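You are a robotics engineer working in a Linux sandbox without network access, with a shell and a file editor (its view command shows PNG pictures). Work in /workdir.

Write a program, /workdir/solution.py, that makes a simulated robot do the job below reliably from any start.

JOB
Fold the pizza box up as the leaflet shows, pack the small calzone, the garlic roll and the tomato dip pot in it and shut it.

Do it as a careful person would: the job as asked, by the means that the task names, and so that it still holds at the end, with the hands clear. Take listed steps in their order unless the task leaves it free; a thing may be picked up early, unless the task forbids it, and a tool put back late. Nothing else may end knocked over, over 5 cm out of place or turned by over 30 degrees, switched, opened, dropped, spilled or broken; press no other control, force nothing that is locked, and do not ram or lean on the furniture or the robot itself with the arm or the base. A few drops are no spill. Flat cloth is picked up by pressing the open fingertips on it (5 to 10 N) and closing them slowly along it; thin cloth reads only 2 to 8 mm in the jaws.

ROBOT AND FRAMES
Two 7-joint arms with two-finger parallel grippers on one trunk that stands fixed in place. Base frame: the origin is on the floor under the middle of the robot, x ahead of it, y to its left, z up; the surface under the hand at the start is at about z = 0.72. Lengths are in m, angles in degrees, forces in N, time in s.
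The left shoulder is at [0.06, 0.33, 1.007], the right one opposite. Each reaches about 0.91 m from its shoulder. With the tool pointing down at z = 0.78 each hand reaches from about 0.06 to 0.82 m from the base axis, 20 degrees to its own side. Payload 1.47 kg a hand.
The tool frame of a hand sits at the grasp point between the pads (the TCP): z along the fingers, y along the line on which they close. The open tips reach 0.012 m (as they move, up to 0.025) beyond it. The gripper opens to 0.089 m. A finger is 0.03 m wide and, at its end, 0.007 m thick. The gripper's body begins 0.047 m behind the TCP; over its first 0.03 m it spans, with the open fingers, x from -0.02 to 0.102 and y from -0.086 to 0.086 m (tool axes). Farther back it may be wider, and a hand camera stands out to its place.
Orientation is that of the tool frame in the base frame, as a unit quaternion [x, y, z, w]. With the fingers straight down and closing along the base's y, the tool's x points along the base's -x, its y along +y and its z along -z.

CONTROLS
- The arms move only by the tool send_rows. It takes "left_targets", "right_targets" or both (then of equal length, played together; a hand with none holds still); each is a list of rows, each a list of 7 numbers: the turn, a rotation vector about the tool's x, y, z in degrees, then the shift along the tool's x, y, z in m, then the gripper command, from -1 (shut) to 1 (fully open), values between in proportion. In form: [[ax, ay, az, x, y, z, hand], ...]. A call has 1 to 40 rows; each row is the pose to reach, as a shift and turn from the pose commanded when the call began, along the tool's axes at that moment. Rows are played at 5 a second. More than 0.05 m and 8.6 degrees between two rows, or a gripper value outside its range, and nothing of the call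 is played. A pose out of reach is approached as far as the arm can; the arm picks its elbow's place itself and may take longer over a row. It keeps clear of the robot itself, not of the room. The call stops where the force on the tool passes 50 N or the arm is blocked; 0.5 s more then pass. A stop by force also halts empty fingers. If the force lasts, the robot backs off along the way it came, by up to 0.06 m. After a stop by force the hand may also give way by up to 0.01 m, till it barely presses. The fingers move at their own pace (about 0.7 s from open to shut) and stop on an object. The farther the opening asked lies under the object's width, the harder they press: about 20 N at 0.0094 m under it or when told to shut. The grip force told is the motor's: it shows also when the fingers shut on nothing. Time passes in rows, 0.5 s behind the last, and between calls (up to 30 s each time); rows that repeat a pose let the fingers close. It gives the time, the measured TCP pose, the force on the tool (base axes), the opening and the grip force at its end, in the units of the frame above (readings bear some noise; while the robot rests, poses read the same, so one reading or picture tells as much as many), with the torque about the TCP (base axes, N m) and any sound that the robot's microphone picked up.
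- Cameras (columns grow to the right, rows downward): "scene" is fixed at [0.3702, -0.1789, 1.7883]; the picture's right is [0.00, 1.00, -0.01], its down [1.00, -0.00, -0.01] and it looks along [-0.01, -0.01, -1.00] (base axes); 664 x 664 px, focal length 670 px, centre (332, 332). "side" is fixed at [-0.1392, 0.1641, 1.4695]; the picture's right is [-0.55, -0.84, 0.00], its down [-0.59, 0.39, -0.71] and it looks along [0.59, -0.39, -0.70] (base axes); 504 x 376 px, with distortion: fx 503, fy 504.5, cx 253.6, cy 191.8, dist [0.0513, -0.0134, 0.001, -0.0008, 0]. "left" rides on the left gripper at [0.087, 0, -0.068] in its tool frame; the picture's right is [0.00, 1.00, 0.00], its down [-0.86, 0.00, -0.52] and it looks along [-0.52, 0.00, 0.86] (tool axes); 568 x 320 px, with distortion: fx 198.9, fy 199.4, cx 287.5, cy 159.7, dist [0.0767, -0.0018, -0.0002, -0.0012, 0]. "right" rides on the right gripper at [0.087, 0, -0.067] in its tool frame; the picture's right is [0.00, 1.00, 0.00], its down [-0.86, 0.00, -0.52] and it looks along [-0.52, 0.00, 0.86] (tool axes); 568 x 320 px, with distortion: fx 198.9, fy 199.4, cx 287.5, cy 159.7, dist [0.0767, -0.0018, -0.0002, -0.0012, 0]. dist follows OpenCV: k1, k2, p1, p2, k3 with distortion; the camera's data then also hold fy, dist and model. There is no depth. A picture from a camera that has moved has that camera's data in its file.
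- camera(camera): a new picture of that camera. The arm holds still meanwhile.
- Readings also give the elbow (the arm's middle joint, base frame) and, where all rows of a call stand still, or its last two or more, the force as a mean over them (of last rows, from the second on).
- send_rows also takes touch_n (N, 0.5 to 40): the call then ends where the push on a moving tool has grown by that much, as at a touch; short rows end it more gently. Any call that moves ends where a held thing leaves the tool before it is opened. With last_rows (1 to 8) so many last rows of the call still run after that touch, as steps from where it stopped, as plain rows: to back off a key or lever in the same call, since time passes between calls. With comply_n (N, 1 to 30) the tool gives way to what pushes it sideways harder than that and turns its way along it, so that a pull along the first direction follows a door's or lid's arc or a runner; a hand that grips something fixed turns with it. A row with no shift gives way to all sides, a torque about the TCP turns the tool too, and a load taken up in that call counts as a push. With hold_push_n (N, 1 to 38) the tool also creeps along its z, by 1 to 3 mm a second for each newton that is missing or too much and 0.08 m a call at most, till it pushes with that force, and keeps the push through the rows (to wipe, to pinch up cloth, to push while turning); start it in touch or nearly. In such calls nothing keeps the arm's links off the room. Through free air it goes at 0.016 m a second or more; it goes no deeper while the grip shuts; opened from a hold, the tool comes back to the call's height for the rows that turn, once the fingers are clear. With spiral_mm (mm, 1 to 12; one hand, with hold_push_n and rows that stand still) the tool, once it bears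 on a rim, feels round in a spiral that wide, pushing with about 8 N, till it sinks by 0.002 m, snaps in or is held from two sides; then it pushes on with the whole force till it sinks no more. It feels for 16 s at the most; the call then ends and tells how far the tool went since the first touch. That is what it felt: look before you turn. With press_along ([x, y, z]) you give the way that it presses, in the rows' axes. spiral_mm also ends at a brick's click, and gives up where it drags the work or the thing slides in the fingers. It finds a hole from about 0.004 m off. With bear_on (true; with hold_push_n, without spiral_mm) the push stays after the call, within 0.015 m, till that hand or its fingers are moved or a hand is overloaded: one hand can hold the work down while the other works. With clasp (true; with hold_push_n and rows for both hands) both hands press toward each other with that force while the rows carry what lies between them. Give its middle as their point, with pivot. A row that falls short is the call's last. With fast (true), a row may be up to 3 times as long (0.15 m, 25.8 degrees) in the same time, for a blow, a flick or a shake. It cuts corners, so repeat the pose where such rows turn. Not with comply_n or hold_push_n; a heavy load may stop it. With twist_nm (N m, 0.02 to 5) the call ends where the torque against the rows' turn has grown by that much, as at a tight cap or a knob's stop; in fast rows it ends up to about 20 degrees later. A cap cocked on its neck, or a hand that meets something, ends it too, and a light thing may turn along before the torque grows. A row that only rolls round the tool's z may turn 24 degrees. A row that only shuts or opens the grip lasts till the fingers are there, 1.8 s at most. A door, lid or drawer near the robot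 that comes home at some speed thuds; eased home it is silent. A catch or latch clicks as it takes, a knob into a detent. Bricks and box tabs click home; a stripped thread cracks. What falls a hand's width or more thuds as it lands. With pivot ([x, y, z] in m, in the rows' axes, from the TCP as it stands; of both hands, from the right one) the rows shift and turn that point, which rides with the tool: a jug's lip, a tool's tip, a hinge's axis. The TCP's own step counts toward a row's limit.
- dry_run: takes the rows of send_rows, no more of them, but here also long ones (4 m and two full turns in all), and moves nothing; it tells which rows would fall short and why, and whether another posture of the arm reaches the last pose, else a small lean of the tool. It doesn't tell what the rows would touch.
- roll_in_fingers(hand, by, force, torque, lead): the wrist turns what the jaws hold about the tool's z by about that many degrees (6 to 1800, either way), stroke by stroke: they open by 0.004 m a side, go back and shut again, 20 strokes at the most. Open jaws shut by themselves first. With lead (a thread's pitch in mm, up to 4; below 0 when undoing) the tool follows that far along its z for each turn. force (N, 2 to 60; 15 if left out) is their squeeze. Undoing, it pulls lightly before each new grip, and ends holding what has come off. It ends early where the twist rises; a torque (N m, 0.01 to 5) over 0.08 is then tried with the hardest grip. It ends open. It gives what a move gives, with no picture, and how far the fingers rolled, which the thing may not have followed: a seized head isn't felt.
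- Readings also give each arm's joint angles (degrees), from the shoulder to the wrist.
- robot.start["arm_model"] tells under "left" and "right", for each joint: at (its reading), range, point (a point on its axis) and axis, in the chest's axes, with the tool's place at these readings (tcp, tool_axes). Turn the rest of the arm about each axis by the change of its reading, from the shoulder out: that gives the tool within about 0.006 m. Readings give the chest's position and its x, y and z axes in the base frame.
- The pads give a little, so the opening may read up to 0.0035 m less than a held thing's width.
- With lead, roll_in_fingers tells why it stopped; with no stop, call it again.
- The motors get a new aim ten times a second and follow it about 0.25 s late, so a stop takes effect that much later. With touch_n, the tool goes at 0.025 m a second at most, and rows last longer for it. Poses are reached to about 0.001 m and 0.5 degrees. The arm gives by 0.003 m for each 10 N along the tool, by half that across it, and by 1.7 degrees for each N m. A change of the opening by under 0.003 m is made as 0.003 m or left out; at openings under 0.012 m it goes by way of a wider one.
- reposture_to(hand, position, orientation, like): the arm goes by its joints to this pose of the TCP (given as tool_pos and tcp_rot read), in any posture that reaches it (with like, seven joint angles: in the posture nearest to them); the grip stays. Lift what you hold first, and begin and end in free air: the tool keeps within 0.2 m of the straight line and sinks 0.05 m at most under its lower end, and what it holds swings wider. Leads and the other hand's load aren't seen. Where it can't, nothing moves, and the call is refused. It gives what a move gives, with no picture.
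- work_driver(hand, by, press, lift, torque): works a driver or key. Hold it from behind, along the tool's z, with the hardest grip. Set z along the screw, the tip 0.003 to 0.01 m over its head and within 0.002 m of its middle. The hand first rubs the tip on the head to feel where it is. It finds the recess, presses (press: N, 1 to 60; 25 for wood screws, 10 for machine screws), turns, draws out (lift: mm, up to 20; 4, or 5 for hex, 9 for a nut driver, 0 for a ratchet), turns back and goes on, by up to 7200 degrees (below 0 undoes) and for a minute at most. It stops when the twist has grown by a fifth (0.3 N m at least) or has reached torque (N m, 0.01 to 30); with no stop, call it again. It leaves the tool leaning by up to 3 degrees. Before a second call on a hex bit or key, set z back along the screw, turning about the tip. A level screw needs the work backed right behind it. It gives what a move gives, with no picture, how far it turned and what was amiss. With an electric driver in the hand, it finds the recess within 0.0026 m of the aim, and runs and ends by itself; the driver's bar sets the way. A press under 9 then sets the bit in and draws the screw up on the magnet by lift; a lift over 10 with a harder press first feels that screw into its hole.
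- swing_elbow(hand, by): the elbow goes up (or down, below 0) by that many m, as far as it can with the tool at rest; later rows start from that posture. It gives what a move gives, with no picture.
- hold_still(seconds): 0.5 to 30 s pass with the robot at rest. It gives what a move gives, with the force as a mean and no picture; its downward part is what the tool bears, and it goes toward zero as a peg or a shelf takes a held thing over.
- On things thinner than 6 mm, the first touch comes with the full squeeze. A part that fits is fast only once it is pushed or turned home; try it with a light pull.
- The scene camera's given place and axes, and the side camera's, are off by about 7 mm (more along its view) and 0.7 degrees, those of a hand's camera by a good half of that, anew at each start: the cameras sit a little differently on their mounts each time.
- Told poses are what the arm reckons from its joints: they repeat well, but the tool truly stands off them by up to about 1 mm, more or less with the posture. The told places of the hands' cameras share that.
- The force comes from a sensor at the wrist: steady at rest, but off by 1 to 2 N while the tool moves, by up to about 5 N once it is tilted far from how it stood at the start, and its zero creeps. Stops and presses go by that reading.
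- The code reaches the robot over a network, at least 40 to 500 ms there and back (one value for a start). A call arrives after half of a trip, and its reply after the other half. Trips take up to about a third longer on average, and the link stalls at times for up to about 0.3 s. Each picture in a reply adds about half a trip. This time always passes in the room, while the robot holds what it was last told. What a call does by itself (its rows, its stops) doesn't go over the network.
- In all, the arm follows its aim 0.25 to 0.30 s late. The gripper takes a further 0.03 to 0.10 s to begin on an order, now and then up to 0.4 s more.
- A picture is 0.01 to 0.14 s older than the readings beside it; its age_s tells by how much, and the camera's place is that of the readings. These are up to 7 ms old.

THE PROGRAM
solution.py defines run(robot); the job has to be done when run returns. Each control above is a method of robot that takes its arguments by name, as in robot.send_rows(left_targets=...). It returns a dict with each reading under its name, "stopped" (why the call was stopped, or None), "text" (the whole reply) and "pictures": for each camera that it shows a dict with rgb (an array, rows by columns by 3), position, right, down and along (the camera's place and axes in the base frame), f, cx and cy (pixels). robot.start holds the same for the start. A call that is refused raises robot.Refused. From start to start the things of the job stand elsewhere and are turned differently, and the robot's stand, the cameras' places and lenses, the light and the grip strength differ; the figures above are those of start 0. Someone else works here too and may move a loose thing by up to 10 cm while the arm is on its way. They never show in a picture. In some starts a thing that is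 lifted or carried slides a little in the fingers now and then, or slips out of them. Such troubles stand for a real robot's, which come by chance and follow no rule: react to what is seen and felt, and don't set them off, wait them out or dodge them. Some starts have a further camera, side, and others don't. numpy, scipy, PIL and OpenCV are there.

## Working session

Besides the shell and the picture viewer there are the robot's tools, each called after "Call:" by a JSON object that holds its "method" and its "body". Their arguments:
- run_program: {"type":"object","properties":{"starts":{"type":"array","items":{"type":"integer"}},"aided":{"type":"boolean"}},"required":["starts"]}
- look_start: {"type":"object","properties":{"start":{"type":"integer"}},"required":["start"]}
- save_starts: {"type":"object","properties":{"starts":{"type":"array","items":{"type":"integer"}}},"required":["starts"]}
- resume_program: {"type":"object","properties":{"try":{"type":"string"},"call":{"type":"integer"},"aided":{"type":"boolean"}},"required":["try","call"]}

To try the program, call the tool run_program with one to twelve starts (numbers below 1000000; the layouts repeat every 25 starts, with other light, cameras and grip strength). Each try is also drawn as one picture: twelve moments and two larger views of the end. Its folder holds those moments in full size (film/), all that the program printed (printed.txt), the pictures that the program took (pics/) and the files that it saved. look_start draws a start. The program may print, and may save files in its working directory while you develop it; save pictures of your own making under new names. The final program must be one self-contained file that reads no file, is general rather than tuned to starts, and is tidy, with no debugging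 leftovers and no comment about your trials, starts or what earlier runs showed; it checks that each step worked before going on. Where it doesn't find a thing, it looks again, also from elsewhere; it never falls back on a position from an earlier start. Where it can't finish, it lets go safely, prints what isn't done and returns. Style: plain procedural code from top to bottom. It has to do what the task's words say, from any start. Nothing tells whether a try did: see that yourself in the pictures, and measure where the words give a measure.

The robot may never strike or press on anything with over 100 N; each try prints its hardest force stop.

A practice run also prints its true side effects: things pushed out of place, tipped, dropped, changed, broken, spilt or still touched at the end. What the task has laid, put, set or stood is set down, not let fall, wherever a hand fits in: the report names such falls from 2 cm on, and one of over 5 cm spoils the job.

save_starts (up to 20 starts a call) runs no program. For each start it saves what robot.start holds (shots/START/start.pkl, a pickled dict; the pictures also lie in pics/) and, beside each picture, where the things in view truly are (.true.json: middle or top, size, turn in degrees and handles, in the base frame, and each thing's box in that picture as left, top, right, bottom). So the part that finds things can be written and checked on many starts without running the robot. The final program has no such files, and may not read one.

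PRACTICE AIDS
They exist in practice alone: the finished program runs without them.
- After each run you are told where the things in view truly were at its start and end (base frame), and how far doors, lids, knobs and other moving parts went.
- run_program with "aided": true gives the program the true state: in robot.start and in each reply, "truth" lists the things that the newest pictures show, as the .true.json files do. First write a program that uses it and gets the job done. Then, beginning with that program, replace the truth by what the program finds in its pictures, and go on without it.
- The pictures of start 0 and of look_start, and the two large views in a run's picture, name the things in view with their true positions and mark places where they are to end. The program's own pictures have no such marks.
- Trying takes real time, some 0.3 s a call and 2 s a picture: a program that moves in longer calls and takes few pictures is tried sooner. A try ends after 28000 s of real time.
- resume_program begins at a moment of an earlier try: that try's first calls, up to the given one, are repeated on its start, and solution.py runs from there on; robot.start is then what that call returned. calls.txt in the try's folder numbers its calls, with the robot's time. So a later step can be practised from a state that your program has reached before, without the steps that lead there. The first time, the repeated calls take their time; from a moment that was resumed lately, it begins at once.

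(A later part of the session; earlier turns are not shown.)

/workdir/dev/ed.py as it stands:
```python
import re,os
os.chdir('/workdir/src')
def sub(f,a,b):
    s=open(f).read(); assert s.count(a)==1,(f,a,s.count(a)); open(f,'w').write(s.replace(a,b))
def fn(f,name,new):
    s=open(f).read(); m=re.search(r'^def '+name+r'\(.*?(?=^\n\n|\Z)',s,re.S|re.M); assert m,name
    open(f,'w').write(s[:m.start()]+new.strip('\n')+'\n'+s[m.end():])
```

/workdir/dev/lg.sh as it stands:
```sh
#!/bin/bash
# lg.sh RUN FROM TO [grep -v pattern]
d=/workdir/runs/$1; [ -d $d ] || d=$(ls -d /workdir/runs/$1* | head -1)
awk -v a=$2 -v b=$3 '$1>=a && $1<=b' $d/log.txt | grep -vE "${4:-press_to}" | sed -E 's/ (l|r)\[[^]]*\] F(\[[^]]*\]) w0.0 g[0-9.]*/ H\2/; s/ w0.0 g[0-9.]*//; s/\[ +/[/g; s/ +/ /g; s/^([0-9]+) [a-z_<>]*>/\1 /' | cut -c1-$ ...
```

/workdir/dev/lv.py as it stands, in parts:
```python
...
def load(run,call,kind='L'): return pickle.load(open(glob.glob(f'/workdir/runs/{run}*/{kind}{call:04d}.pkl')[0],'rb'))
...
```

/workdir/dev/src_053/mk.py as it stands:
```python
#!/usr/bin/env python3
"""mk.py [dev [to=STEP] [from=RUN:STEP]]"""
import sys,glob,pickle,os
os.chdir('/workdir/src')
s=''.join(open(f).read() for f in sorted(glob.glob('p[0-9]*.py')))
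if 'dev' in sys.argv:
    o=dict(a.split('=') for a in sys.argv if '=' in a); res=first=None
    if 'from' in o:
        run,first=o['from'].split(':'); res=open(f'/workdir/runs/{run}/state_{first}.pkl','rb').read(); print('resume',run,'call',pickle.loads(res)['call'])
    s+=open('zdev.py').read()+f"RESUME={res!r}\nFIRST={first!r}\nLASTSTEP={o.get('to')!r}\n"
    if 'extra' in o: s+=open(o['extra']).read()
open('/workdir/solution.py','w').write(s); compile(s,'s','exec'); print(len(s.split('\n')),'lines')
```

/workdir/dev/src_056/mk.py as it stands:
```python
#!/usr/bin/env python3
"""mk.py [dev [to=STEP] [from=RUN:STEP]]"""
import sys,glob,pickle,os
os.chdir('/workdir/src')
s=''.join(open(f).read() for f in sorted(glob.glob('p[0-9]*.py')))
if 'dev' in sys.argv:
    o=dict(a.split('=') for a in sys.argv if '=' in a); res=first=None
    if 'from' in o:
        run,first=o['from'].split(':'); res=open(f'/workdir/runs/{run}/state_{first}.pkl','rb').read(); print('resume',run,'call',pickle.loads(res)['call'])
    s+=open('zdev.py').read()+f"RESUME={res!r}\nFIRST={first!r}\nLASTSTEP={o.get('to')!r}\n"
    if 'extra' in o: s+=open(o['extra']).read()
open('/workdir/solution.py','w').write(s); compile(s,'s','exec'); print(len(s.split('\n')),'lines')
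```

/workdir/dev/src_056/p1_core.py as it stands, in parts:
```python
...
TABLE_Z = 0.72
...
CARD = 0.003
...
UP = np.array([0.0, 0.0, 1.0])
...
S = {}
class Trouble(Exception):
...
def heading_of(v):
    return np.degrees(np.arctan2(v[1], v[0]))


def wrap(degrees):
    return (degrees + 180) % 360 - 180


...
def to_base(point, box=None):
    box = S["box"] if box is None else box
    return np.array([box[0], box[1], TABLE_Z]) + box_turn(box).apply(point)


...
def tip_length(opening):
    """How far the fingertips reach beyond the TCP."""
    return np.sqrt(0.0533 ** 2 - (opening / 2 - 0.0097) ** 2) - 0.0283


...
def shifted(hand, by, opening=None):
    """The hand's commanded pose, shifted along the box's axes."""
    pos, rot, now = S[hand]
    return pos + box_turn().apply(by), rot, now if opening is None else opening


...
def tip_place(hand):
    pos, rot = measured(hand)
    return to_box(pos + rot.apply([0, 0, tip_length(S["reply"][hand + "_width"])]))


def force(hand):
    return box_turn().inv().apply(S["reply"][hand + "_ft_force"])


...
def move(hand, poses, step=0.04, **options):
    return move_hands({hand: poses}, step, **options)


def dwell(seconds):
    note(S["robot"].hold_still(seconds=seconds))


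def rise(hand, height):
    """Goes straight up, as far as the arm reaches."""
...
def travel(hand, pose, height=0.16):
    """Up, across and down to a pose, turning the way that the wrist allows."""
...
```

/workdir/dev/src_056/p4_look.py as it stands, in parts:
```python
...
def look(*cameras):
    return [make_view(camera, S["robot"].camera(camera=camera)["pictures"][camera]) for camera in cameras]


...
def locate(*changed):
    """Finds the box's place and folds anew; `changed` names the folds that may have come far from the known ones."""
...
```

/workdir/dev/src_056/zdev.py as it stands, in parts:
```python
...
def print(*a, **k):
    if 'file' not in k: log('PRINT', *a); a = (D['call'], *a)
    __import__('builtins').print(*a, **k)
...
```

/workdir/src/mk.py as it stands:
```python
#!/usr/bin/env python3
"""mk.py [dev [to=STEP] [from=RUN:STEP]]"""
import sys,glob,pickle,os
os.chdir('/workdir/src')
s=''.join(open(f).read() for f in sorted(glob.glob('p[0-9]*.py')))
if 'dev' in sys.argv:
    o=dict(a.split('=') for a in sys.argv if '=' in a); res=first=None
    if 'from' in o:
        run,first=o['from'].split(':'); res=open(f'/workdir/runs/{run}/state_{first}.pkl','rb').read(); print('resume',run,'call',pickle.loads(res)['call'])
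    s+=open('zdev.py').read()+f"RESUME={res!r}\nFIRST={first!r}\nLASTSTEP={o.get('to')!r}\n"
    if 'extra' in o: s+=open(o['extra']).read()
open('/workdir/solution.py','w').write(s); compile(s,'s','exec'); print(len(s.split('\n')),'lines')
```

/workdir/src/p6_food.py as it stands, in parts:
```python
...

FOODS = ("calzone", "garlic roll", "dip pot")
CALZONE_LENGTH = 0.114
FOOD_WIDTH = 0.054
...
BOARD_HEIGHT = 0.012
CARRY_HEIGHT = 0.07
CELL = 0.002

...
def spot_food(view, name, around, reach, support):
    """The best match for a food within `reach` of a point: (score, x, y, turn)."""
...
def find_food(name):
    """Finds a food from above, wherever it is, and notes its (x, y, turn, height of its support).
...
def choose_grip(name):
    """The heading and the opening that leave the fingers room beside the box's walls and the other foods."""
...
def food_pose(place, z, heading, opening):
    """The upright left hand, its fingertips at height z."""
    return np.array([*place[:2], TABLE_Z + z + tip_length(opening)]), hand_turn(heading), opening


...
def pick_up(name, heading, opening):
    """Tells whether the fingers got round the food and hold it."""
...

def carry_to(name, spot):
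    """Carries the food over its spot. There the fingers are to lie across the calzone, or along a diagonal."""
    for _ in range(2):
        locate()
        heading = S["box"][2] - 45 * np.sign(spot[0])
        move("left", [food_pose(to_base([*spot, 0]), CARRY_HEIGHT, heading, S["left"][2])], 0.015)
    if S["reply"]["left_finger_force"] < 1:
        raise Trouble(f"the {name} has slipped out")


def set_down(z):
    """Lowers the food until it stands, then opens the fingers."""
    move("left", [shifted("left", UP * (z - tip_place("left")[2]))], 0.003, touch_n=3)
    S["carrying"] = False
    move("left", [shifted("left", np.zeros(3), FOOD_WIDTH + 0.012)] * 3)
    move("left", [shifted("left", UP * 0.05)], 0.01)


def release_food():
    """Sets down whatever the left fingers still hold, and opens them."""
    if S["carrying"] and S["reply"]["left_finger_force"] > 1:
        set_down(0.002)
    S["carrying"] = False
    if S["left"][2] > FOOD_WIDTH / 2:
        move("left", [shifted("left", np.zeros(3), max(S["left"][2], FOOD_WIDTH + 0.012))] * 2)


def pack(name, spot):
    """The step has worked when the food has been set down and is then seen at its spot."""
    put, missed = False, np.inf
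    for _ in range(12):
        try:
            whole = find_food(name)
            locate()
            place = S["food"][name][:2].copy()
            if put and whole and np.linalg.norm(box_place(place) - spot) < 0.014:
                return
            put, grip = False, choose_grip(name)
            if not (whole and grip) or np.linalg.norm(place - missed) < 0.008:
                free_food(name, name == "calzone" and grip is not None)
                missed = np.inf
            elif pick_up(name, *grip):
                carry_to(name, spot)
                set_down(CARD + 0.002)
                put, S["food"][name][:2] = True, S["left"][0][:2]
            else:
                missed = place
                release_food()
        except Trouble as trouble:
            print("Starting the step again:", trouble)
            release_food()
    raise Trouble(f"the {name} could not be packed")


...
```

```bash
cd /workdir; python3 - <<'E'
import pickle,glob
for s in (6,8,10):
    for f in (sorted(glob.glob(f'runs/058_start{s}/F*.pkl'))[0],sorted(glob.glob(f'runs/058_start{s}/F*.pkl'))[-1]):
        T=pickle.load(open(f,'rb'))['T']
        for n in ('small calzone','garlic roll'): print(s,f[-9:-4],{k:v for k,v in T[n].items() if k not in('name','centre','yaw')})
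E
for s in 3 4 5 6 8 10; do echo "== $s"; grep -E "grip_gently|pick_up|carry_to|set_down|   ! " runs/058_start$s/log.txt | grep -E "^[0-9]+ [a-z_]*>(grip_gently|pick_up|carry_to|set_down)|left the tool" | sed -E 's/^([0-9]+) [a-z_]*>(.)[a-z_]* .* w([0-9.]+) ?(g[0-9.]+)?.*/\2\3\4/; s/.*left the tool.*/LEFT/' | tr '\n' ' ' | sed -E 's/g5[4-9]\.[0-9] //g'; echo; done
```

```text
6 F0607 {'size': [0.054, 0.116, 0.032], 'tilt': 0, 'foot_top_z': [0.732, 0.764]}
6 F0607 {'size': [0.054, 0.054, 0.033], 'tilt': 0, 'foot_top_z': [0.732, 0.765]}
6 F0812 {'size': [0.054, 0.116, 0.032], 'tilt': 0, 'foot_top_z': [0.723, 0.755]}
6 F0812 {'size': [0.054, 0.054, 0.033], 'tilt': 0, 'foot_top_z': [0.723, 0.756]}
8 F0565 {'size': [0.054, 0.116, 0.032], 'tilt': 0, 'foot_top_z': [0.732, 0.764]}
8 F0565 {'size': [0.054, 0.054, 0.033], 'tilt': 0, 'foot_top_z': [0.732, 0.765]}
8 F0803 {'size': [0.054, 0.116, 0.032], 'tilt': 0, 'foot_top_z': [0.723, 0.755]}
8 F0803 {'size': [0.054, 0.054, 0.033], 'tilt': 0, 'foot_top_z': [0.723, 0.756]}
10 F0652 {'size': [0.054, 0.116, 0.032], 'tilt': 0, 'foot_top_z': [0.732, 0.764]}
10 F0652 {'size': [0.054, 0.054, 0.033], 'tilt': 0, 'foot_top_z': [0.732, 0.765]}
10 F0822 {'size': [0.054, 0.116, 0.032], 'tilt': 0, 'foot_top_z': [0.723, 0.755]}
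10 F0822 {'size': [0.054, 0.054, 0.033], 'tilt': 0, 'foot_top_z': [0.723, 0.756]}
== 3
LEFT p88.3 p88.3 g54.9g0.6 g53.9 g53.6g1.0 g53.3g1.3 g53.3g1.9 LEFT g53.3g1.1 g52.7g1.8 LEFT g52.7g2.6 g52.4g3.8 p52.4g3.7 c52.4g4.0 c52.4g3.3 s52.4g4.2 s66.0 s66.0 p88.7 p88.7 g53.3 g52.7g0.4 g52.1g0.5 g52.1g0.4 g51.2g1.3 g50.8 g49.9g1.7 g49.3g1.5 g48.7g1.8 g48.0g2.4 g48.0g1.6 g47.1g3.3 g46.8g3.3 g45.9g3.9 p45.9g2.9 c45.9g2.6 c45.9g3.2 s45.9g3.3 s66.3 s66.3 p88.7 p88.7 g53.6 g52.7 g52.4g1.1 g52.4g1.6 g52.4g24.4 p52.4g23.6 c52.4g24.2 c52.4g23.6 s52.4g23.8 s65.7 s65.7 LEFT 
== 4
LEFT p88.3 p88.3 g54.0g0.5 g53.5 g53.3g1.1 g52.8g1.1 g52.8g1.6 g52.3g3.2 g52.1g4.3 p52.1g3.6 c52.1g3.7 c52.1g4.1 s52.1g4.2 s65.5 s65.5 p88.8 p88.8 g53.3 g53.3 g52.3g0.6 g52.1g0.8 g51.1g0.5 g51.1g1.6 LEFT g51.6g1.9 LEFT g51.1g2.2 LEFT g49.9g1.5 g49.7g2.3 g49.2g1.2 g48.7g2.7 g48.0g3.0 g44.9g14.8 p47.3g2.2 c47.3g2.8 c47.3g2.0 s47.3g2.7 s65.5 s65.5 p88.3 p88.3 g53.5g0.5 g52.3 g52.3g0.5 g52.3g1.9 g52.3g1.8 g52.3g4.2 p52.3g3.7 c52.3g3.4 c52.3g3.1 s52.3g4.0 s65.5 s65.5 LEFT LEFT 
== 5
LEFT p88.8 p88.8 g54.1g0.4 g53.1 g53.5 g53.1g0.9 g52.5g2.3 g52.5g4.0 p52.1g2.6 c50.5 LEFT p68.0 p68.0 g54.5g0.8 g53.5g0.5 g53.1g1.1 g52.8g0.9 g52.5g2.3 LEFT g52.5g1.9 g52.5g2.6 g52.1g3.9 p52.1g3.9 c52.1g3.4 c52.1g3.6 s52.1g3.3 s65.7 s65.7 p88.8 p88.8 g53.5g0.6 g52.8g0.5 g52.8g0.6 g53.5 LEFT g51.2g1.2 g51.5g1.0 LEFT g51.2g0.8 g50.8g1.1 g50.2g1.4 g50.8g2.7 LEFT g49.5g1.3 g48.8g2.4 g47.9g3.3 g47.2 g47.2g3.4 p46.9g2.2 c46.9g2.5 c46.9g2.8 s46.9g2.7 s66.3 s66.3 p88.8 p88.8 g53.5 g53.5 g52.8 g52.5 g52.5g1.6 g52.5g2.2 g52.5g3.6 p52.5g3.3 c52.5g3.6 c52.5g3.9 s52.5g3.8 s65.7 s65.7 LEFT 
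== 6
LEFT LEFT p88.7 p88.7 g53.7g1.0 g53.0g0.7 g52.7g1.6 g52.7g2.7 g52.4g4.1 p52.4g4.0 c52.4g3.2 c52.4g4.1 s52.4g4.2 s66.0 s66.0 p88.7 p88.7 g53.0 g53.0 g52.4g0.6 g51.7g0.5 g51.3g0.6 g50.3g1.4 g48.3g13.5 p50.0g1.0 LEFT p88.7 p88.7 g53.7 g52.7 g52.0 g51.3g0.4 g51.7 LEFT g51.3 g51.7g1.2 LEFT g51.3g2.7 LEFT g50.3g1.3 g50.3g1.1 g49.6g1.6 g49.0g1.3 g48.3g1.9 g47.9g1.9 g47.3g2.3 g47.3g2.1 g46.2g2.9 g45.6g3.1 g45.2g3.3 g44.5g5.0 p44.5g4.3 c44.5g4.5 c44.5g4.2 s44.5g4.7 s66.3 s66.3 p88.4 p88.4 g53.7 g52.4 g52.4 g52.4g0.9 g58.1g1.7 LEFT g52.4g3.0 LEFT g52.4g10.3 LEFT p52.4g17.3 LEFT s52.4g27.0 s66.0 s66.0 p88.7 p88.7 g53.7 g52.7 g52.0g0.9 g52.0g0.5 g52.4g9.7 LEFT g52.4g13.8 LEFT g60.5g0.4 LEFT g52.0g17.3 p52.0g17.0 c52.0g17.5 c52.0g17.4 s52.0g16.2 s65.6 s65.6 LEFT 
== 8
LEFT p88.7 p88.7 g54.2g0.4 g53.6g0.4 g53.3g0.9 g52.4 g52.4g2.8 LEFT g52.4g2.8 g52.1g1.5 LEFT g52.1g2.2 g51.2g4.3 p51.2g4.2 c51.2g4.2 c51.2g4.6 s51.2g4.3 s66.0 s66.0 p88.7 p88.7 g53.9 g53.3 g53.3 g52.4 g48.0g14.4 p52.1g0.4 LEFT p88.7 p88.7 g53.6 g53.6 g52.7 g52.1g0.4 g51.5g1.0 g51.2g1.5 g50.5g1.6 g49.9g1.0 g49.6g0.9 LEFT g49.6g1.3 g48.7g1.7 g49.9g3.4 LEFT g49.3g4.7 LEFT g47.7g2.2 g48.7g4.2 LEFT g47.1g1.6 g48.7g5.8 LEFT g48.4g8.3 LEFT g45.9g2.5 g45.0g3.8 p44.3g2.9 c44.3g3.7 c44.3g2.9 s44.3g3.3 s65.7 s65.7 p88.7 p88.7 g53.9 g53.3 g52.7 g52.4g0.6 g52.4g1.6 g52.4g2.7 LEFT g52.4g25.0 p51.5g1.2 LEFT s52.1g16.4 s66.0 s66.0 p88.7 p88.7 g53.6 g52.7 g52.4g0.4 g52.4g2.2 g52.4g1.3 LEFT g52.4g3.0 LEFT g52.4g23.2 LEFT p50.8 c50.8 c50.8 p88.7 p88.7 g53.6 g53.6 g53.3 g52.4g0.8 g52.4g2.3 g52.4g2.1 g52.4g18.0 p52.4g17.7 c52.4g17.4 c52.4g17.6 s52.4g17.3 s65.7 s65.7 LEFT 
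== 10
LEFT p88.8 p88.8 g55.3g0.7 g53.6 g53.2g0.6 g53.2g1.7 g52.8g2.5 g52.4g3.5 p52.4g3.5 c52.4g3.4 c52.4g3.5 s52.4g3.4 s66.0 s66.0 p88.8 p88.8 g53.2 g52.4 g52.0g1.0 g51.6g1.4 g49.7g1.1 g49.7g1.7 g49.7g0.9 LEFT g49.7g1.2 g49.7g4.5 LEFT g48.4g2.0 g47.6g2.3 g44.9g15.8 p48.4g4.9 LEFT s47.2g1.9 s65.7 s65.7 p88.8 p88.8 g53.2 g52.8 g52.0g0.6 g50.4g1.8 g50.8g1.1 g49.1g1.9 g50.8g5.3 LEFT g49.1g1.5 g48.0g3.6 p47.2g2.3 c47.2g2.3 c47.2g2.1 s47.2g2.2 s65.7 s65.7 p88.8 p88.8 g52.8 g52.4 g52.4g1.5 g52.4g22.2 p52.4g22.6 c52.4g22.4 c52.4g22.5 s52.4g22.6 s66.0 s66.0 LEFT 
```

```bash
cd /workdir; cat > dev/held.py <<'E'
exec(open('/workdir/dev/lv.py').read())
for d in sorted(glob.glob('/workdir/runs/'+sys.argv[1])):
    for f in sorted(glob.glob(d+'/L*.pkl')):
        r=pickle.load(open(f,'rb'))
        if not r['after'].get('carrying'): continue
        rep=r['shots'][0]['reply']; p=np.array(rep['left_tool_pos']); q=Rot.from_quat(rep['left_tcp_rot']); tip=p+q.apply([0,0,tip_length(rep['left_width'])])
        n=min(('small calzone','garlic roll','tomato dip pot'),key=lambda n:np.linalg.norm(np.array(r['T'][n]['centre'])-tip)); t=r['T'][n]
        print(d[-11:],f[-8:-4],n[-7:],'seen' if n in r['seen'] else 'STALE',(q.inv().apply(np.array(t['centre'])-tip)*1000).round(),'tilt',t['tilt'],'yaw',round(wrap(t['yaw']-heading_of(q.apply([1,0,0])))),'w',round(rep['left_width']*1000,1),'g',rep['left_finger_force'],'Fz',rep['left_ft_force'][2])
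E
python3 dev/held.py '05[2478]*' | grep -v "dip pot"
```

```text
/052_start0 0587 calzone seen [ -2.  -0. -13.] tilt 0 yaw -90 w 52.1 g 3.9 Fz -0.5
/052_start0 0591 calzone seen [ -2.   1. -13.] tilt 1 yaw -90 w 52.1 g 4.7 Fz -0.4
/052_start0 0632 ic roll seen [  1.  -0. -14.] tilt 0 yaw 56 w 45.9 g 3.1 Fz -0.2
/052_start0 0636 ic roll seen [  1.   0. -14.] tilt 0 yaw 56 w 45.9 g 2.7 Fz -0.3
/054_start1 0723 calzone seen [ -3.   0. -13.] tilt 0 yaw 89 w 51.9 g 3.0 Fz -0.3
054_start12 0650 calzone seen [ -2.   0. -14.] tilt 0 yaw -91 w 51.9 g 2.6 Fz -1.3
054_start12 0654 calzone seen [ -1.  -1. -14.] tilt 0 yaw -91 w 51.9 g 3.0 Fz -1.2
054_start12 0694 ic roll seen [  1.   0. -15.] tilt 0 yaw 87 w 46.0 g 3.1 Fz -0.7
054_start12 0698 ic roll seen [  1.  -1. -15.] tilt 0 yaw 87 w 46.0 g 3.5 Fz -0.7
/054_start5 0711 calzone seen [ -1.   0. -13.] tilt 0 yaw -91 w 52.5 g 3.0 Fz -0.3
/054_start5 0715 calzone seen [ -0.  -0. -12.] tilt 0 yaw -90 w 52.5 g 2.5 Fz -0.1
/054_start5 0753 ic roll seen [ -1.  -0. -14.] tilt 0 yaw 73 w 47.9 g 2.0 Fz 0.4
/054_start5 0757 ic roll seen [ -0.   0. -12.] tilt 0 yaw 78 w 47.9 g 1.8 Fz 0.4
/054_start7 0681 calzone seen [  1.   1. -14.] tilt 0 yaw 89 w 51.8 g 3.5 Fz -2.2
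/054_start7 0685 calzone seen [  1.  -1. -14.] tilt 0 yaw 90 w 51.8 g 3.8 Fz -2.1
/054_start7 0727 ic roll seen [  3.  -0. -14.] tilt 0 yaw -75 w 46.7 g 2.3 Fz -1.9
/054_start7 0731 ic roll seen [  3.  -1. -12.] tilt 2 yaw -79 w 46.7 g 2.0 Fz -1.6
/057_start0 0612 calzone seen [ -2.   0. -14.] tilt 0 yaw -91 w 52.1 g 4.4 Fz -0.5
/057_start0 0900 calzone seen [ 2.  1. 50.] tilt 113 yaw 91 w 56.7 g 0.1 Fz -0.1
058_start10 0687 calzone seen [ -2.   0. -13.] tilt 0 yaw 90 w 52.4 g 3.5 Fz -0.3
058_start10 0691 calzone seen [ -2.  -0. -13.] tilt 0 yaw 90 w 52.4 g 3.4 Fz -0.3
058_start10 0768 ic roll seen [  1.   0. -14.] tilt 0 yaw -74 w 47.2 g 2.3 Fz 0.0
058_start10 0772 ic roll seen [  1.  -0. -14.] tilt 0 yaw -73 w 47.2 g 2.3 Fz 0.3
/058_start3 0862 calzone seen [ -2.   0. -13.] tilt 0 yaw -89 w 52.4 g 3.7 Fz -1.0
/058_start3 0866 calzone seen [ -1.   0. -13.] tilt 0 yaw -90 w 52.4 g 4.0 Fz -0.7
/058_start3 0912 ic roll seen [  1.  -0. -14.] tilt 0 yaw 72 w 45.9 g 2.9 Fz -0.2
/058_start3 0916 ic roll seen [  1.  -1. -15.] tilt 0 yaw 72 w 45.9 g 2.6 Fz -0.2
/058_start4 0613 calzone seen [ -1.   0. -13.] tilt 0 yaw 89 w 52.1 g 3.6 Fz -0.7
/058_start4 0617 calzone seen [ -2.   1. -13.] tilt 0 yaw 89 w 52.1 g 3.7 Fz 0.0
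/058_start4 0664 ic roll seen [  1.   0. -13.] tilt 0 yaw -75 w 47.3 g 2.2 Fz 0.2
/058_start4 0668 ic roll seen [  1.  -0. -14.] tilt 0 yaw -75 w 47.3 g 2.8 Fz 0.0
/058_start5 0727 calzone seen [ -1.  -0. -13.] tilt 0 yaw -91 w 52.1 g 2.6 Fz -0.2
/058_start5 0757 calzone seen [ -1.   0. -13.] tilt 0 yaw -91 w 52.1 g 3.9 Fz 0.0
/058_start5 0761 calzone seen [ -1.   0. -14.] tilt 0 yaw -91 w 52.1 g 3.4 Fz 0.1
/058_start5 0808 ic roll seen [  1.   0. -14.] tilt 0 yaw 73 w 46.9 g 2.2 Fz 0.3
/058_start5 0812 ic roll seen [  1.  -0. -14.] tilt 0 yaw 73 w 46.9 g 2.5 Fz 0.6
/058_start6 0642 calzone seen [ -3.   1. -12.] tilt 0 yaw -90 w 52.4 g 4.0 Fz -1.1
/058_start6 0646 calzone seen [ -2.   0. -12.] tilt 0 yaw -90 w 52.4 g 3.2 Fz -1.0
/058_start6 0725 ic roll seen [  2.   0. -14.] tilt 0 yaw 96 w 44.5 g 4.3 Fz -0.4
/058_start6 0729 ic roll seen [  1.   0. -15.] tilt 0 yaw 95 w 44.5 g 4.5 Fz 0.0
/058_start8 0607 calzone seen [ -3.  -2. -13.] tilt 0 yaw 89 w 51.2 g 4.2 Fz -1.0
/058_start8 0611 calzone seen [ -3.  -1. -13.] tilt 0 yaw 90 w 51.2 g 4.2 Fz -0.1
/058_start8 0686 ic roll seen [  1.  -1. -14.] tilt 0 yaw -70 w 44.3 g 2.9 Fz -0.2
/058_start8 0690 ic roll seen [  3.  -1. -14.] tilt 0 yaw -69 w 44.3 g 3.7 Fz 0.2
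/058_start8 0761 ic roll seen [-56.  53.  51.] tilt 0 yaw 21 w 50.8 g 0.2 Fz 0.6
```

```bash
cd /workdir; python3 dev/held.py '05[2478]*' | grep "dip pot" | cut -c1-80; cat > src/x/e3.py <<'E'
def rd(): r=S['reply']; return f"{r['left_width']*1000:.1f}/{r['left_finger_force']:.1f}"
def setw(w,n=3): move('left',[shifted('left',np.zeros(3),w)]*n)
def tt(name): t=T[{'calzone': 'small calzone', 'dip pot': 'tomato dip pot'}.get(name, name)]; return f"z{t['centre'][2]-TABLE_Z:.3f} t{t['tilt']} {t['size']} {[k for k in t if k not in ('name','centre','size','yaw','tilt','foot_top_z')]}"
def go(name,z):
    place=S['food'][name]; h,o=choose_grip(name)
    travel('left',food_pose(place,.06,h,o),.08); move('left',[food_pose(place,.03,h,o),food_pose(place,.03,h,.062),food_pose(place,.03,h,.062)],.01)
    move('left',[food_pose(place,place[3]+z,h,.052)[:2]+(.062,)],.005)
def pack_food():
    for name in FOODS: find_food(name)
    go('calzone',.002); out=[]
    for w in (53,52,51.3,50.6,50,49.4):
        setw(w/1000+.006,2); setw(w/1000); a=rd(); dwell(1); out.append(f'{w}:{a},{rd()}')
    print('calzone',*out); setw(.062)
    for z in (.0005,.004,.006,.008,.010,.012):
        go('calzone',z); f=force('left')[2]; setw(.0505); a=rd(); dwell(1); b=rd(); move('left',[shifted('left',UP*.008)],.003); look('left'); print('lift',z,round(f,1),a,b,rd(),tt('calzone'))
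        move('left',[shifted('left',-UP*.008)],.003); setw(.062)
    go('calzone',.002); out=[]
    for w in (48,44,40,0):
        setw(w/1000,4); dwell(2); a=rd(); setw(.060); setw(.051); dwell(1); out.append(f'{w}:{a} then {rd()}')
    setw(.062); rise('left',.1); look('left'); print('calzone',*out,tt('calzone'))
    go('garlic roll',.003); out=[]
    for w in (52,48.5,45,41.5):
        setw(w/1000); a=rd(); dwell(1); out.append(f'{w}:{a},{rd()}')
    print('roll',*out); out=[]
    for w in (45,38,34,28,0):
        setw(w/1000,4); dwell(2); a=rd(); setw(.060); setw(.048); dwell(1); out.append(f'{w}:{a} then {rd()}')
    setw(.062); rise('left',.1); look('left'); print('roll',*out,tt('garlic roll'))
STEPS=[(pack_food,w) if s.__name__=='pack_food' else (s,w) for s,w in STEPS]
E
cd src; ./mk.py dev from=052_start0:pack_food to=pack_food extra=x/e3.py
```

```text
/052_start0 0669 dip pot seen [ -0.   0. -14.] tilt 0 yaw -45 w 52.1 g 3.1 Fz -0
/052_start0 0673 dip pot seen [ -1.   0. -14.] tilt 1 yaw -45 w 52.1 g 3.0 Fz -0
054_start12 0730 dip pot seen [ -3.   0. -13.] tilt 0 yaw -22 w 52.3 g 21.5 Fz -
054_start12 0734 dip pot seen [ -3.  -0. -13.] tilt 0 yaw -22 w 52.3 g 22.1 Fz -
/054_start5 0789 dip pot seen [ -1.  -0. -13.] tilt 0 yaw -107 w 52.5 g 2.4 Fz 0
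/054_start5 0793 dip pot seen [ -2.  -1. -13.] tilt 0 yaw -104 w 52.5 g 2.4 Fz 0
/054_start7 0763 dip pot seen [  1.  -0. -15.] tilt 0 yaw 106 w 52.5 g 22.4 Fz -
/054_start7 0767 dip pot seen [  2.   1. -15.] tilt 0 yaw 106 w 52.5 g 22.3 Fz -
058_start10 0809 dip pot seen [ -1.   0. -13.] tilt 0 yaw 107 w 52.4 g 22.6 Fz 0
058_start10 0813 dip pot seen [  0.  -0. -14.] tilt 0 yaw 108 w 52.4 g 22.4 Fz 0
/058_start3 0953 dip pot seen [ -0.  -0. -13.] tilt 0 yaw -108 w 52.4 g 23.6 Fz 
/058_start3 0957 dip pot seen [ -0.  -0. -13.] tilt 0 yaw -108 w 52.4 g 24.2 Fz 
/058_start4 0707 dip pot seen [ -1.  -0. -13.] tilt 0 yaw 106 w 52.3 g 3.7 Fz -0
/058_start4 0711 dip pot seen [ -2.  -1. -13.] tilt 0 yaw 105 w 52.3 g 3.4 Fz 0.
/058_start5 0850 dip pot seen [ -1.  -0. -13.] tilt 0 yaw -107 w 52.5 g 3.3 Fz -
/058_start5 0854 dip pot seen [ -1.  -0. -13.] tilt 0 yaw -107 w 52.5 g 3.6 Fz 0
/058_start6 0798 dip pot seen [  1.  -0. -12.] tilt 0 yaw -85 w 52.0 g 17.0 Fz -
/058_start6 0802 dip pot seen [  2.  -1. -13.] tilt 0 yaw -84 w 52.0 g 17.5 Fz -
/058_start8 0757 dip pot seen [-1. -1. 42.] tilt 0 yaw 113 w 50.8 g 0.0 Fz -0.1
/058_start8 0790 dip pot seen [  0.  -1. -12.] tilt 0 yaw 113 w 52.4 g 17.7 Fz 0
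/058_start8 0794 dip pot seen [ -0.  -1. -13.] tilt 0 yaw 113 w 52.4 g 17.4 Fz 0
resume 052_start0 call 551
1578 lines
```

Call:
{"method": "resume_program", "body": {"try": "052_start0", "call": 551, "aided": true}}

```text
start 0: the program ran to its end; ended at 1083 s after 160 calls; force stops 0; side effects: garlic roll broken; picture: runs/059_start0/film.png
truly, at the start (base frame, m): pizza box middle [0.404, -0.229, 0.721], turned 166.0 degrees; small calzone middle [0.524, 0.097, 0.748], turned -84.0 degrees; pizza box inside top [0.404, -0.231, 0.723], turned 166.0 degrees; garlic roll middle [0.405, 0.086, 0.748], turned 96.0 degrees; tomato dip pot middle [0.323, 0.078, 0.748], turned -84.0 degrees; pizza box left side middle [0.526, -0.26, 0.721], turned to 0.0 degrees (shut 90.0, open 0.0); serving board middle [0.44, 0.089, 0.726], turned -84.0 degrees; box leaflet middle [0.797, -0.219, 0.853], turned -76.0 degrees; pizza box left back ear middle [0.494, -0.387, 0.721], turned to 0.0 degrees (shut 90.0, open 0.0); pizza box left front ear middle [0.559, -0.132, 0.721], turned to -0.0 degrees (shut 90.0, open 0.0); pizza box inner wall middle [0.45, -0.05, 0.721], turned to 0.0 degrees (shut 90.0, open 0.0); pizza box back wall middle [0.372, -0.356, 0.721], turned to 0.0 degrees (shut 90.0, open 0.0); pizza box wall top middle [0.444, -0.076, 0.721], turned to -0.0 degrees (shut 90.0, open 0.0); pizza box front wall middle [0.437, -0.103, 0.721], turned to -0.0 degrees (shut 90.0, open 0.0); pizza box right front ear middle [0.316, -0.07, 0.721], turned to -0.0 degrees (shut 90.0, open 0.0); pizza box left lid wing middle [0.453, -0.51, 0.721], turned to 0.0 degrees (shut 90.0, open 0.0)
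truly, at the end (base frame, m): pizza box middle [0.437, -0.103, 0.721], turned 180.0 degrees; small calzone middle [0.524, 0.095, 0.748], turned -87.0 degrees; pizza box inside top [0.437, -0.104, 0.723], turned 180.0 degrees; garlic roll middle [0.406, 0.085, 0.748], turned 96.0 degrees; tomato dip pot middle [0.324, 0.077, 0.748], turned -84.0 degrees; serving board middle [0.44, 0.089, 0.726], turned -84.0 degrees; pizza box wall top middle [0.437, 0.001, 0.77], turned to 87.5 degrees (shut 90.0, open 0.0); pizza box front wall middle [0.437, 0.004, 0.746], turned to 89.4 degrees (shut 90.0, open 0.0); pizza box inner wall middle [0.437, -0.003, 0.746], turned to 91.6 degrees (shut 90.0, open 0.0); pizza box lid flap middle [0.437, -0.419, 0.878], turned to 60.1 degrees (shut 90.0, open 0.0); pizza box right side middle [0.336, -0.102, 0.746], turned to 89.9 degrees (shut 90.0, open 0.0); pizza box left side middle [0.539, -0.103, 0.746], turned to 89.9 degrees (shut 90.0, open 0.0); pizza box left lid wing middle [0.532, -0.327, 0.821], turned to 94.3 degrees (shut 90.0, open 0.0); pizza box lid middle [0.437, -0.335, 0.803], turned to -1.0 degrees (shut 90.0, open 0.0); pizza box right lid wing middle [0.343, -0.327, 0.821], turned to 98.8 degrees (shut 90.0, open 0.0); pizza box right back ear middle [0.362, -0.207, 0.745], turned to 88.2 degrees (shut 90.0, open 0.0)
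truly, parts that move: pizza box left side turns from 90 (shut) to 0 (open) degrees: 0 at the start, 0 to 89.9 on the way, 89.9 at the end; pizza box left back ear turns from 90 (shut) to 0 (open) degrees: 0 at the start, 0 to 88.8 on the way, 88.8 at the end; pizza box left front ear turns from 90 (shut) to 0 (open) degrees: -0 at the start, -0 to -0 on the way, -0 at the end; pizza box inner wall turns from 90 (shut) to 0 (open) degrees: 0 at the start, 0 to 91.6 on the way, 91.6 at the end; pizza box back wall turns from 90 (shut) to 0 (open) degrees: 0 at the start, 0 to 33.7 on the way, 33.7 at the end; pizza box wall top turns from 90 (shut) to 0 (open) degrees: -0 at the start, -0 to 87.5 on the way, 87.5 at the end; pizza box front wall turns from 90 (shut) to 0 (open) degrees: -0 at the start, -0 to 89.4 on the way, 89.4 at the end; pizza box right front ear turns from 90 (shut) to 0 (open) degrees: -0 at the start, -0 to -0 on the way, -0 at the end
584 calzone 53:53.7/1.2,53.7/0.9 52:53.2/0.9,53.2/1.6 51.3:52.4/2.4,52.4/2.4 50.6:52.4/2.8,52.4/3.0 50:52.1/3.3,52.1/3.0 49.4:52.1/4.0,52.1/4.0
593 lift 0.0005 0.5 52.4/2.8 52.4/2.3 52.4/2.2 z0.036 t0 [0.054, 0.116, 0.032] []
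603 lift 0.004 0.4 52.4/2.5 52.4/2.7 52.4/2.7 z0.036 t0 [0.054, 0.116, 0.032] []
613 lift 0.006 0.2 51.6/1.4 51.6/1.6 50.8/0.0 z0.028 t0 [0.054, 0.116, 0.032] []
623 lift 0.008 0.2 50.8/0.1 50.8/0.1 50.8/0.1 z0.028 t0 [0.054, 0.116, 0.032] []
633 lift 0.01 0.3 50.8/0.0 50.8/0.0 50.8/0.1 z0.028 t0 [0.054, 0.116, 0.032] []
643 lift 0.012 0.3 50.8/0.1 50.8/0.0 50.8/0.0 z0.028 t0 [0.054, 0.116, 0.032] []
672 calzone 48:51.6/6.0 then 52.4/2.2 44:50.8/11.4 then 52.4/2.3 40:50.0/16.8 then 52.4/2.2 0:50.0/19.4 then 52.4/2.2 z0.028 t0 [0.054, 0.116, 0.032] []
683 roll 52:52.4/0.3,52.4/0.4 48.5:49.7/1.6,49.1/1.5 45:47.3/3.1,47.3/2.6 41.5:44.8/5.1,44.8/5.5
711 roll 45:44.8/5.2 then 49.1/1.2 38:43.2/7.5 then 49.1/1.6 34:40.0/9.3 then 48.1/0.7 28:35.6/10.5 then 48.3/0.1 0:29.7/15.8 then 47.5/0.1 z0.028 t0 [0.054, 0.054, 0.033] []
711 The box is folded, packed and shut.
```

```bash
cd /workdir; python3 - <<'E'
exec(open('/workdir/dev/ed.py').read())
f='p6_food.py'
sub(f,'''FOODS = ("calzone", "garlic roll", "dip pot")
''','''FOODS = {"calzone": 0.048, "garlic roll": 0.044, "dip pot": 0.049}  # the opening that holds each without a dent
''')
sub(f,"CARRY_HEIGHT = 0.07\n","CARRY_HEIGHT = 0.06\nLOOSE = 0.061\n")
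fn(f,'grip_gently','''def feel_support(place, heading, z):
    """Lowers the fingertips from height z in small steps; returns the height at which they meet something."""
    move("left", [food_pose(place, z, heading, LOOSE)[:2] + (S["left"][2],)] + [food_pose(place, z, heading, LOOSE)] * 3)
    rest = force("left")
    while z > -0.002 and (force("left") - rest)[2] < 1:
        z -= 0.0006
        move("left", [food_pose(place, z, heading, LOOSE)] * 2)
    return z + 0.0003 * (force("left") - rest)[2]


def holds_food():
    return S["reply"]["left_finger_force"] > 1.2
''')
fn(f,'pick_up','''def grip_food(name, heading, opening):
    """Takes a food as low down as can be, for the calzone's rim is thin. Tells whether the fingers hold it."""
    place = S["food"][name]
    travel("left", food_pose(place, 0.08, heading, opening), 0.12)
    score, *found = spot_food(look("left")[0], name, place[:2], 0.11, place[3])
    if score > 0.45 and np.linalg.norm(found[:2] - place[:2]) > 0.018:
        raise Trouble(f"the {name} has moved")
    z = place[3] + 0.003
    if move("left", [food_pose(place, z, heading, opening)], 0.004, touch_n=3):
        z = tip_place("left")[2] + 0.003
    if z > place[3] + 0.018:
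        return False
    pos, rot, _ = food_pose(place, feel_support(place, heading, z), heading, FOODS[name])
    move("left", [(pos, rot, width) for width in np.repeat(np.linspace(LOOSE, FOODS[name], 4), 3)])
    S["carrying"] = holds_food()
    return S["carrying"]
''')
fn(f,'carry_to','''def carry_to(name, spot):
    """Carries the food just over the front wall and lowers it to the box's floor.
    There the fingers are to lie across the calzone, or along a diagonal."""
    for _ in range(3):
        locate()
        place, heading = to_base([*spot, 0]), S["box"][2] - 45 * np.sign(spot[0])
        move("left", [shifted("left", UP * (CARRY_HEIGHT - tip_place("left")[2])),
                      food_pose(place, CARRY_HEIGHT, heading, FOODS[name])], 0.012)
        if not holds_food():
            raise Trouble(f"the {name} has slipped out")
        lower_food()
        if tip_place("left")[2] < 0.022:
            return
    raise Trouble(f"the {name}'s spot is not free")
''')
fn(f,'set_down','''def lower_food():
    move("left", [shifted("left", UP * (CARD - tip_place("left")[2]))], 0.004, touch_n=3)
''')
fn(f,'release_food','''def release_food():
    """Lowers whatever the left fingers hold until it stands, opens them and draws them up."""
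    carrying, S["carrying"] = S["carrying"], False
    if carrying and holds_food() and tip_place("left")[2] > 0.022:
        lower_food()
    if S["left"][2] > FOOD_WIDTH / 2:
        opening = max(S["left"][2], LOOSE + 0.005)
        move("left", [shifted("left", np.zeros(3), opening)] * 3 + [shifted("left", UP * 0.04, opening)], 0.01)
''')
sub(f,'''            elif pick_up(name, *grip):
                carry_to(name, spot)
                set_down(CARD + 0.002)
                put, S["food"][name][:2] = True, S["left"][0][:2]
            else:
                missed = place
                release_food()
        except Trouble as trouble:
            print("Starting the step again:", trouble)
            release_food()
''','''            elif grip_food(name, *grip):
                carry_to(name, spot)
                put, S["food"][name][:2] = True, S["left"][0][:2]
            else:
                missed = place
        except Trouble as trouble:
            print("Starting the step again:", trouble)
        release_food()
''')
E
W=200 dev/lg.sh 058_start2 560 617 "press_to"
```

```text
560 rise H[-0.6 4.7 25. ] j[24 56 34 94 -22 14 -30] r*[-0.7 -396. 137.2] F[-0.3 -0.3 -0.1] w49.7 j[-12 -7 -3 140 -1 47 75] 
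561 travel H[-1.1 4.9 25.5] j[24 56 34 94 -22 14 -30] r*[0.5 -411.9 170.6] F[-0.1 -0.2 0.3] w49.7 j[-13 -10 -4 137 -1 53 73] 
564 LOCATE [0.438 -0.034 0.309] [0.81] err[0.3 1. 0.1] flap:58/59 nW:97/99 0.9s
565 let_go l*[-1.1 -227.6 14.8] F[0.2 0.1 0.4] 
566 rise l*[-0.8 -227.1 98.6] F[0.3 -0. 0. ] 
567 rise l*[-1. -228. 139.7] F[0.2 -0.2 0.1] j[18 43 43 94 -16 29 -30] 
568 travel l*[40.3 220.6 201. ] F[0.3 -0.1 0.4] j[-1 -4 20 125 2 59 18] 
569 travel r*[40.3 -220.4 200.1] F[-0.1 -0.5 0.6] j[6 -7 4 128 1 58 9] 
569 ##### 417 _lid_edges [0.438 -0.034 0.309] e[0.3 1. 0.2] el0.25 flap=59 fW=95 nW=99
569 ===== raise_lid
570 travel r*[-0.3 -380.4 200.2] F[-0. -0.1 0.5] w69.9 j[-4 -14 -8 136 -2 57 -11] 
571 travel l*[-0. 32.3 76.9] F[0.4 -0.1 0.4] j[15 13 21 134 52 25 -102] 
574 LOCATE [0.438 -0.034 0.194] [0.93] err[0.2 1. -0.1] 0.4s
575 hold_down l*[-0.1 31.8 14.6] F[0.2 0.2 0.4] 
576 hold_down l*[-0. 32.1 10.1] F[-0.4 0.5 2. ] 
584 LOCATE [0.438 -0.035 0.181] [0.94] err[0.2 0.6 -0.1] 0.3s
585 lift_lid H[-1.8 1.5 22.2] r*[0. -352.6 73.2] F[0.2 -0.3 0.8] w69.9 
586 lift_lid H[-1.6 1.4 21.9] r*[-0.8 -353.2 22.5] F[-0.1 -0.2 0.4] w69.9 
587 lift_lid r*[0.6 -353.9 18.8] F[-0.1 -0.7 0.7] w2.7 g19.0 flap=102
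587 ! stopped in row 1 (left hand): the force on the tool passed its limit at 50 N (the readings are from after the stop); the commanded pose is now the measured one
587 PRINT Starting the step again: a move was cut short: stopped in row 1 (left hand): the force on the tool passed its limit at 50 N (the readings are from after the stop); the commanded pose is now 
588 rise H[0.5 -2.9 7.3] r*[-0.2 -350.9 115.1] F[0. 5. -2.] w3.2 g18.9 lid=7 flap=81
589 let_go l*[0.2 31.4 14.9] F[0.6 -1.1 2.8] flap=82
590 rise l*[-1.2 32.6 98.2] F[0.2 -0. 0.4] flap=83
591 rise l*[-1.4 32.6 119.5] F[0.4 -0.1 0.2] 
592 rise l*[-1.7 32.5 138.9] F[0.3 -0. 0.4] j[14 4 21 134 46 33 -94] 
593 travel l*[40.2 219.8 200.3] F[0.2 -0. 0.2] j[-2 -5 20 126 2 58 18] back=6
594 elbow_up H[0.3 -0. 0.2] j[-2 -5 20 126 2 58 18] 
594 ! left hand out of reach, approached as far as the arm can: row 1
595 rise r*[0.5 -353.7 137.4] F[-0.3 -0.5 0.1] w2.7 g18.8 j[-2 -10 0 143 -17 47 9] flap=81
596 travel r*[39.6 -219.6 198.9] F[-0.4 -1.3 0.3] w3.2 g18.9 j[6 -7 5 128 0 59 10] flap=61
600 locate l*[70.1 220.3 230.4] F[0.1 0.1 0.1] 
601 locate r*[69.3 -219.6 229.6] F[0.1 -0.6 0.2] w2.7 g19.0 lid=4 flap=59
605 locate l*[9.1 219.8 249.1] F[0.1 0.1 0. ] back=4
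606 locate r*[9.3 -219.6 249.3] F[0.1 -0.3 0.1] w2.7 g19.0 flap=57
610 locate l*[39.3 220.8 270.2] F[0.5 0.3 0.3] 
611 locate r*[39.3 -220. 268.6] F[-0.4 -0.6 0.5] w3.2 g19.2 flap=54
614 LOCATE [0.438 -0.035 0.181] [0.02, 0.36, 0.02, 0.19, 0.05, 0.24, 0.02, 0.22] err[-39.7 -88.9 0.3] back:0/3 lid:0/3 flap:61/54 19.0s
614 ##### 569 raise_lid [0.438 -0.035 0.181] e[39.7 88.9 0.3] el0.36 back=3 lid=3 flap=54
614 PRINT Stopped: the box was not recognised in the pictures. Not done: raise the back wall and the lid; pack the food; shut the lid
615 travel l*[40.6 219.1 200.4] F[0.2 0.1 0. ] j[-1 -4 20 126 2 58 18] 
616 elbow_up H[0.3 0.1 0.2] j[-1 -4 20 126 2 58 18] 
616 ! left hand out of reach, approached as far as the arm can: row 1
617 travel r*[40.1 -220.3 201. ] F[0.3 -1.6 0.6] w2.7 g18.8 j[6 -7 5 128 0 59 10] flap=63
```

View /workdir/runs/058_start2/film.png

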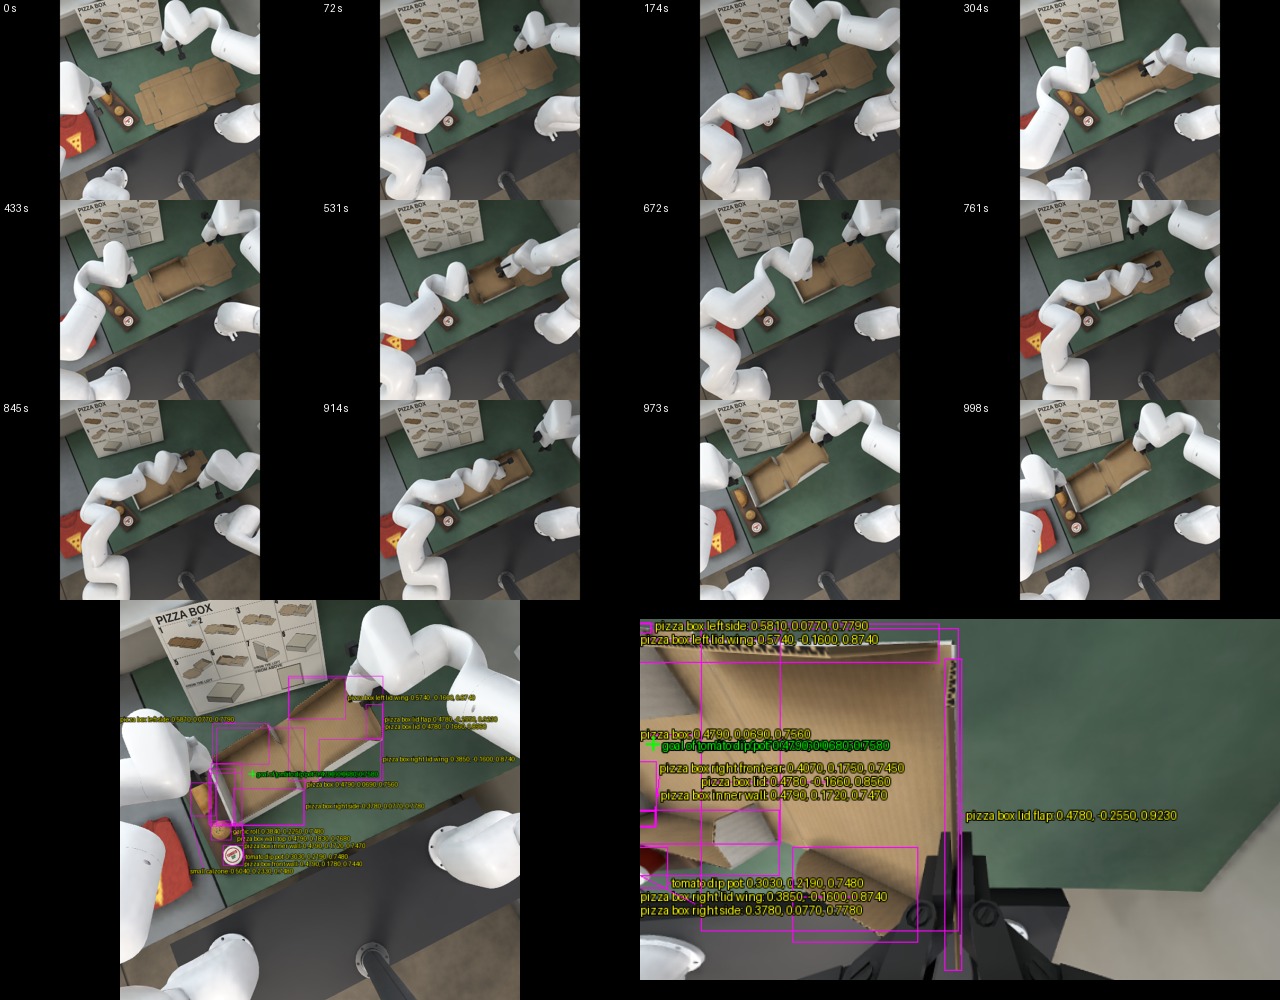

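```bash
cd /workdir; W=170 dev/lg.sh 058_start9 596 622 "press_to"; python3 dev/lv.py 058_start9 619 before
```

```text
597 LOCATE [0.438 0.003 -0.19 ] [0.78] err[1.4 -2.6 -0.2] fW:102/96 0.3s
598 hold_down l*[-0.3 -227. 14.3] F[0.5 -0.5 0.1] 
599 hold_down l*[-0.4 -227.1 10.6] F[0.1 -0.4 2.1] 
608 locate H[-0.7 4.8 26.7] r*[33.6 -412.3 200.4] F[-0.1 0.3 -0.7] w50.5 
612 locate H[0.1 4.8 26.3] r*[-27.3 -412.8 220. ] F[-0.7 0.3 -0.5] w50.5 
616 locate H[-0.3 4.9 26.4] r*[3.1 -412.9 240. ] F[0.1 -0.3 -0.3] w50.5 
619 LOCATE [0.438 0.003 -0.19 ] [0.77, 0.77, 0.79, 0.79, 0.78, 0.78, 0.8, 0.81] err[0.8 -1.7 -0.1] fW:102/96 11.0s
619 PRINT Starting the step again: the box was not recognised in the pictures
620 let_go l*[0.2 -226.9 14.5] F[0.7 -0.3 -0.2] 
621 rise l*[-0.4 -227.3 99.2] F[0.6 -0.7 0.2] 
622 rise l*[-0.6 -227.4 119. ] F[0.5 -0.6 0. ] 
{'base': 0, 'front': 90, 'top': 87, 'inner': 92, 'back': 0, 'lid': 0, 'flap': 0, 'far wall': 90, 'far front ear': 90, 'far back ear': 86, 'far tab': 0, 'far wing': 102, 'near wall': 90, 'near front ear': 90, 'near back ear': 85, 'near tab': 0, 'near wing': 99} [ 0.4376  0.0027 -0.1897]
```

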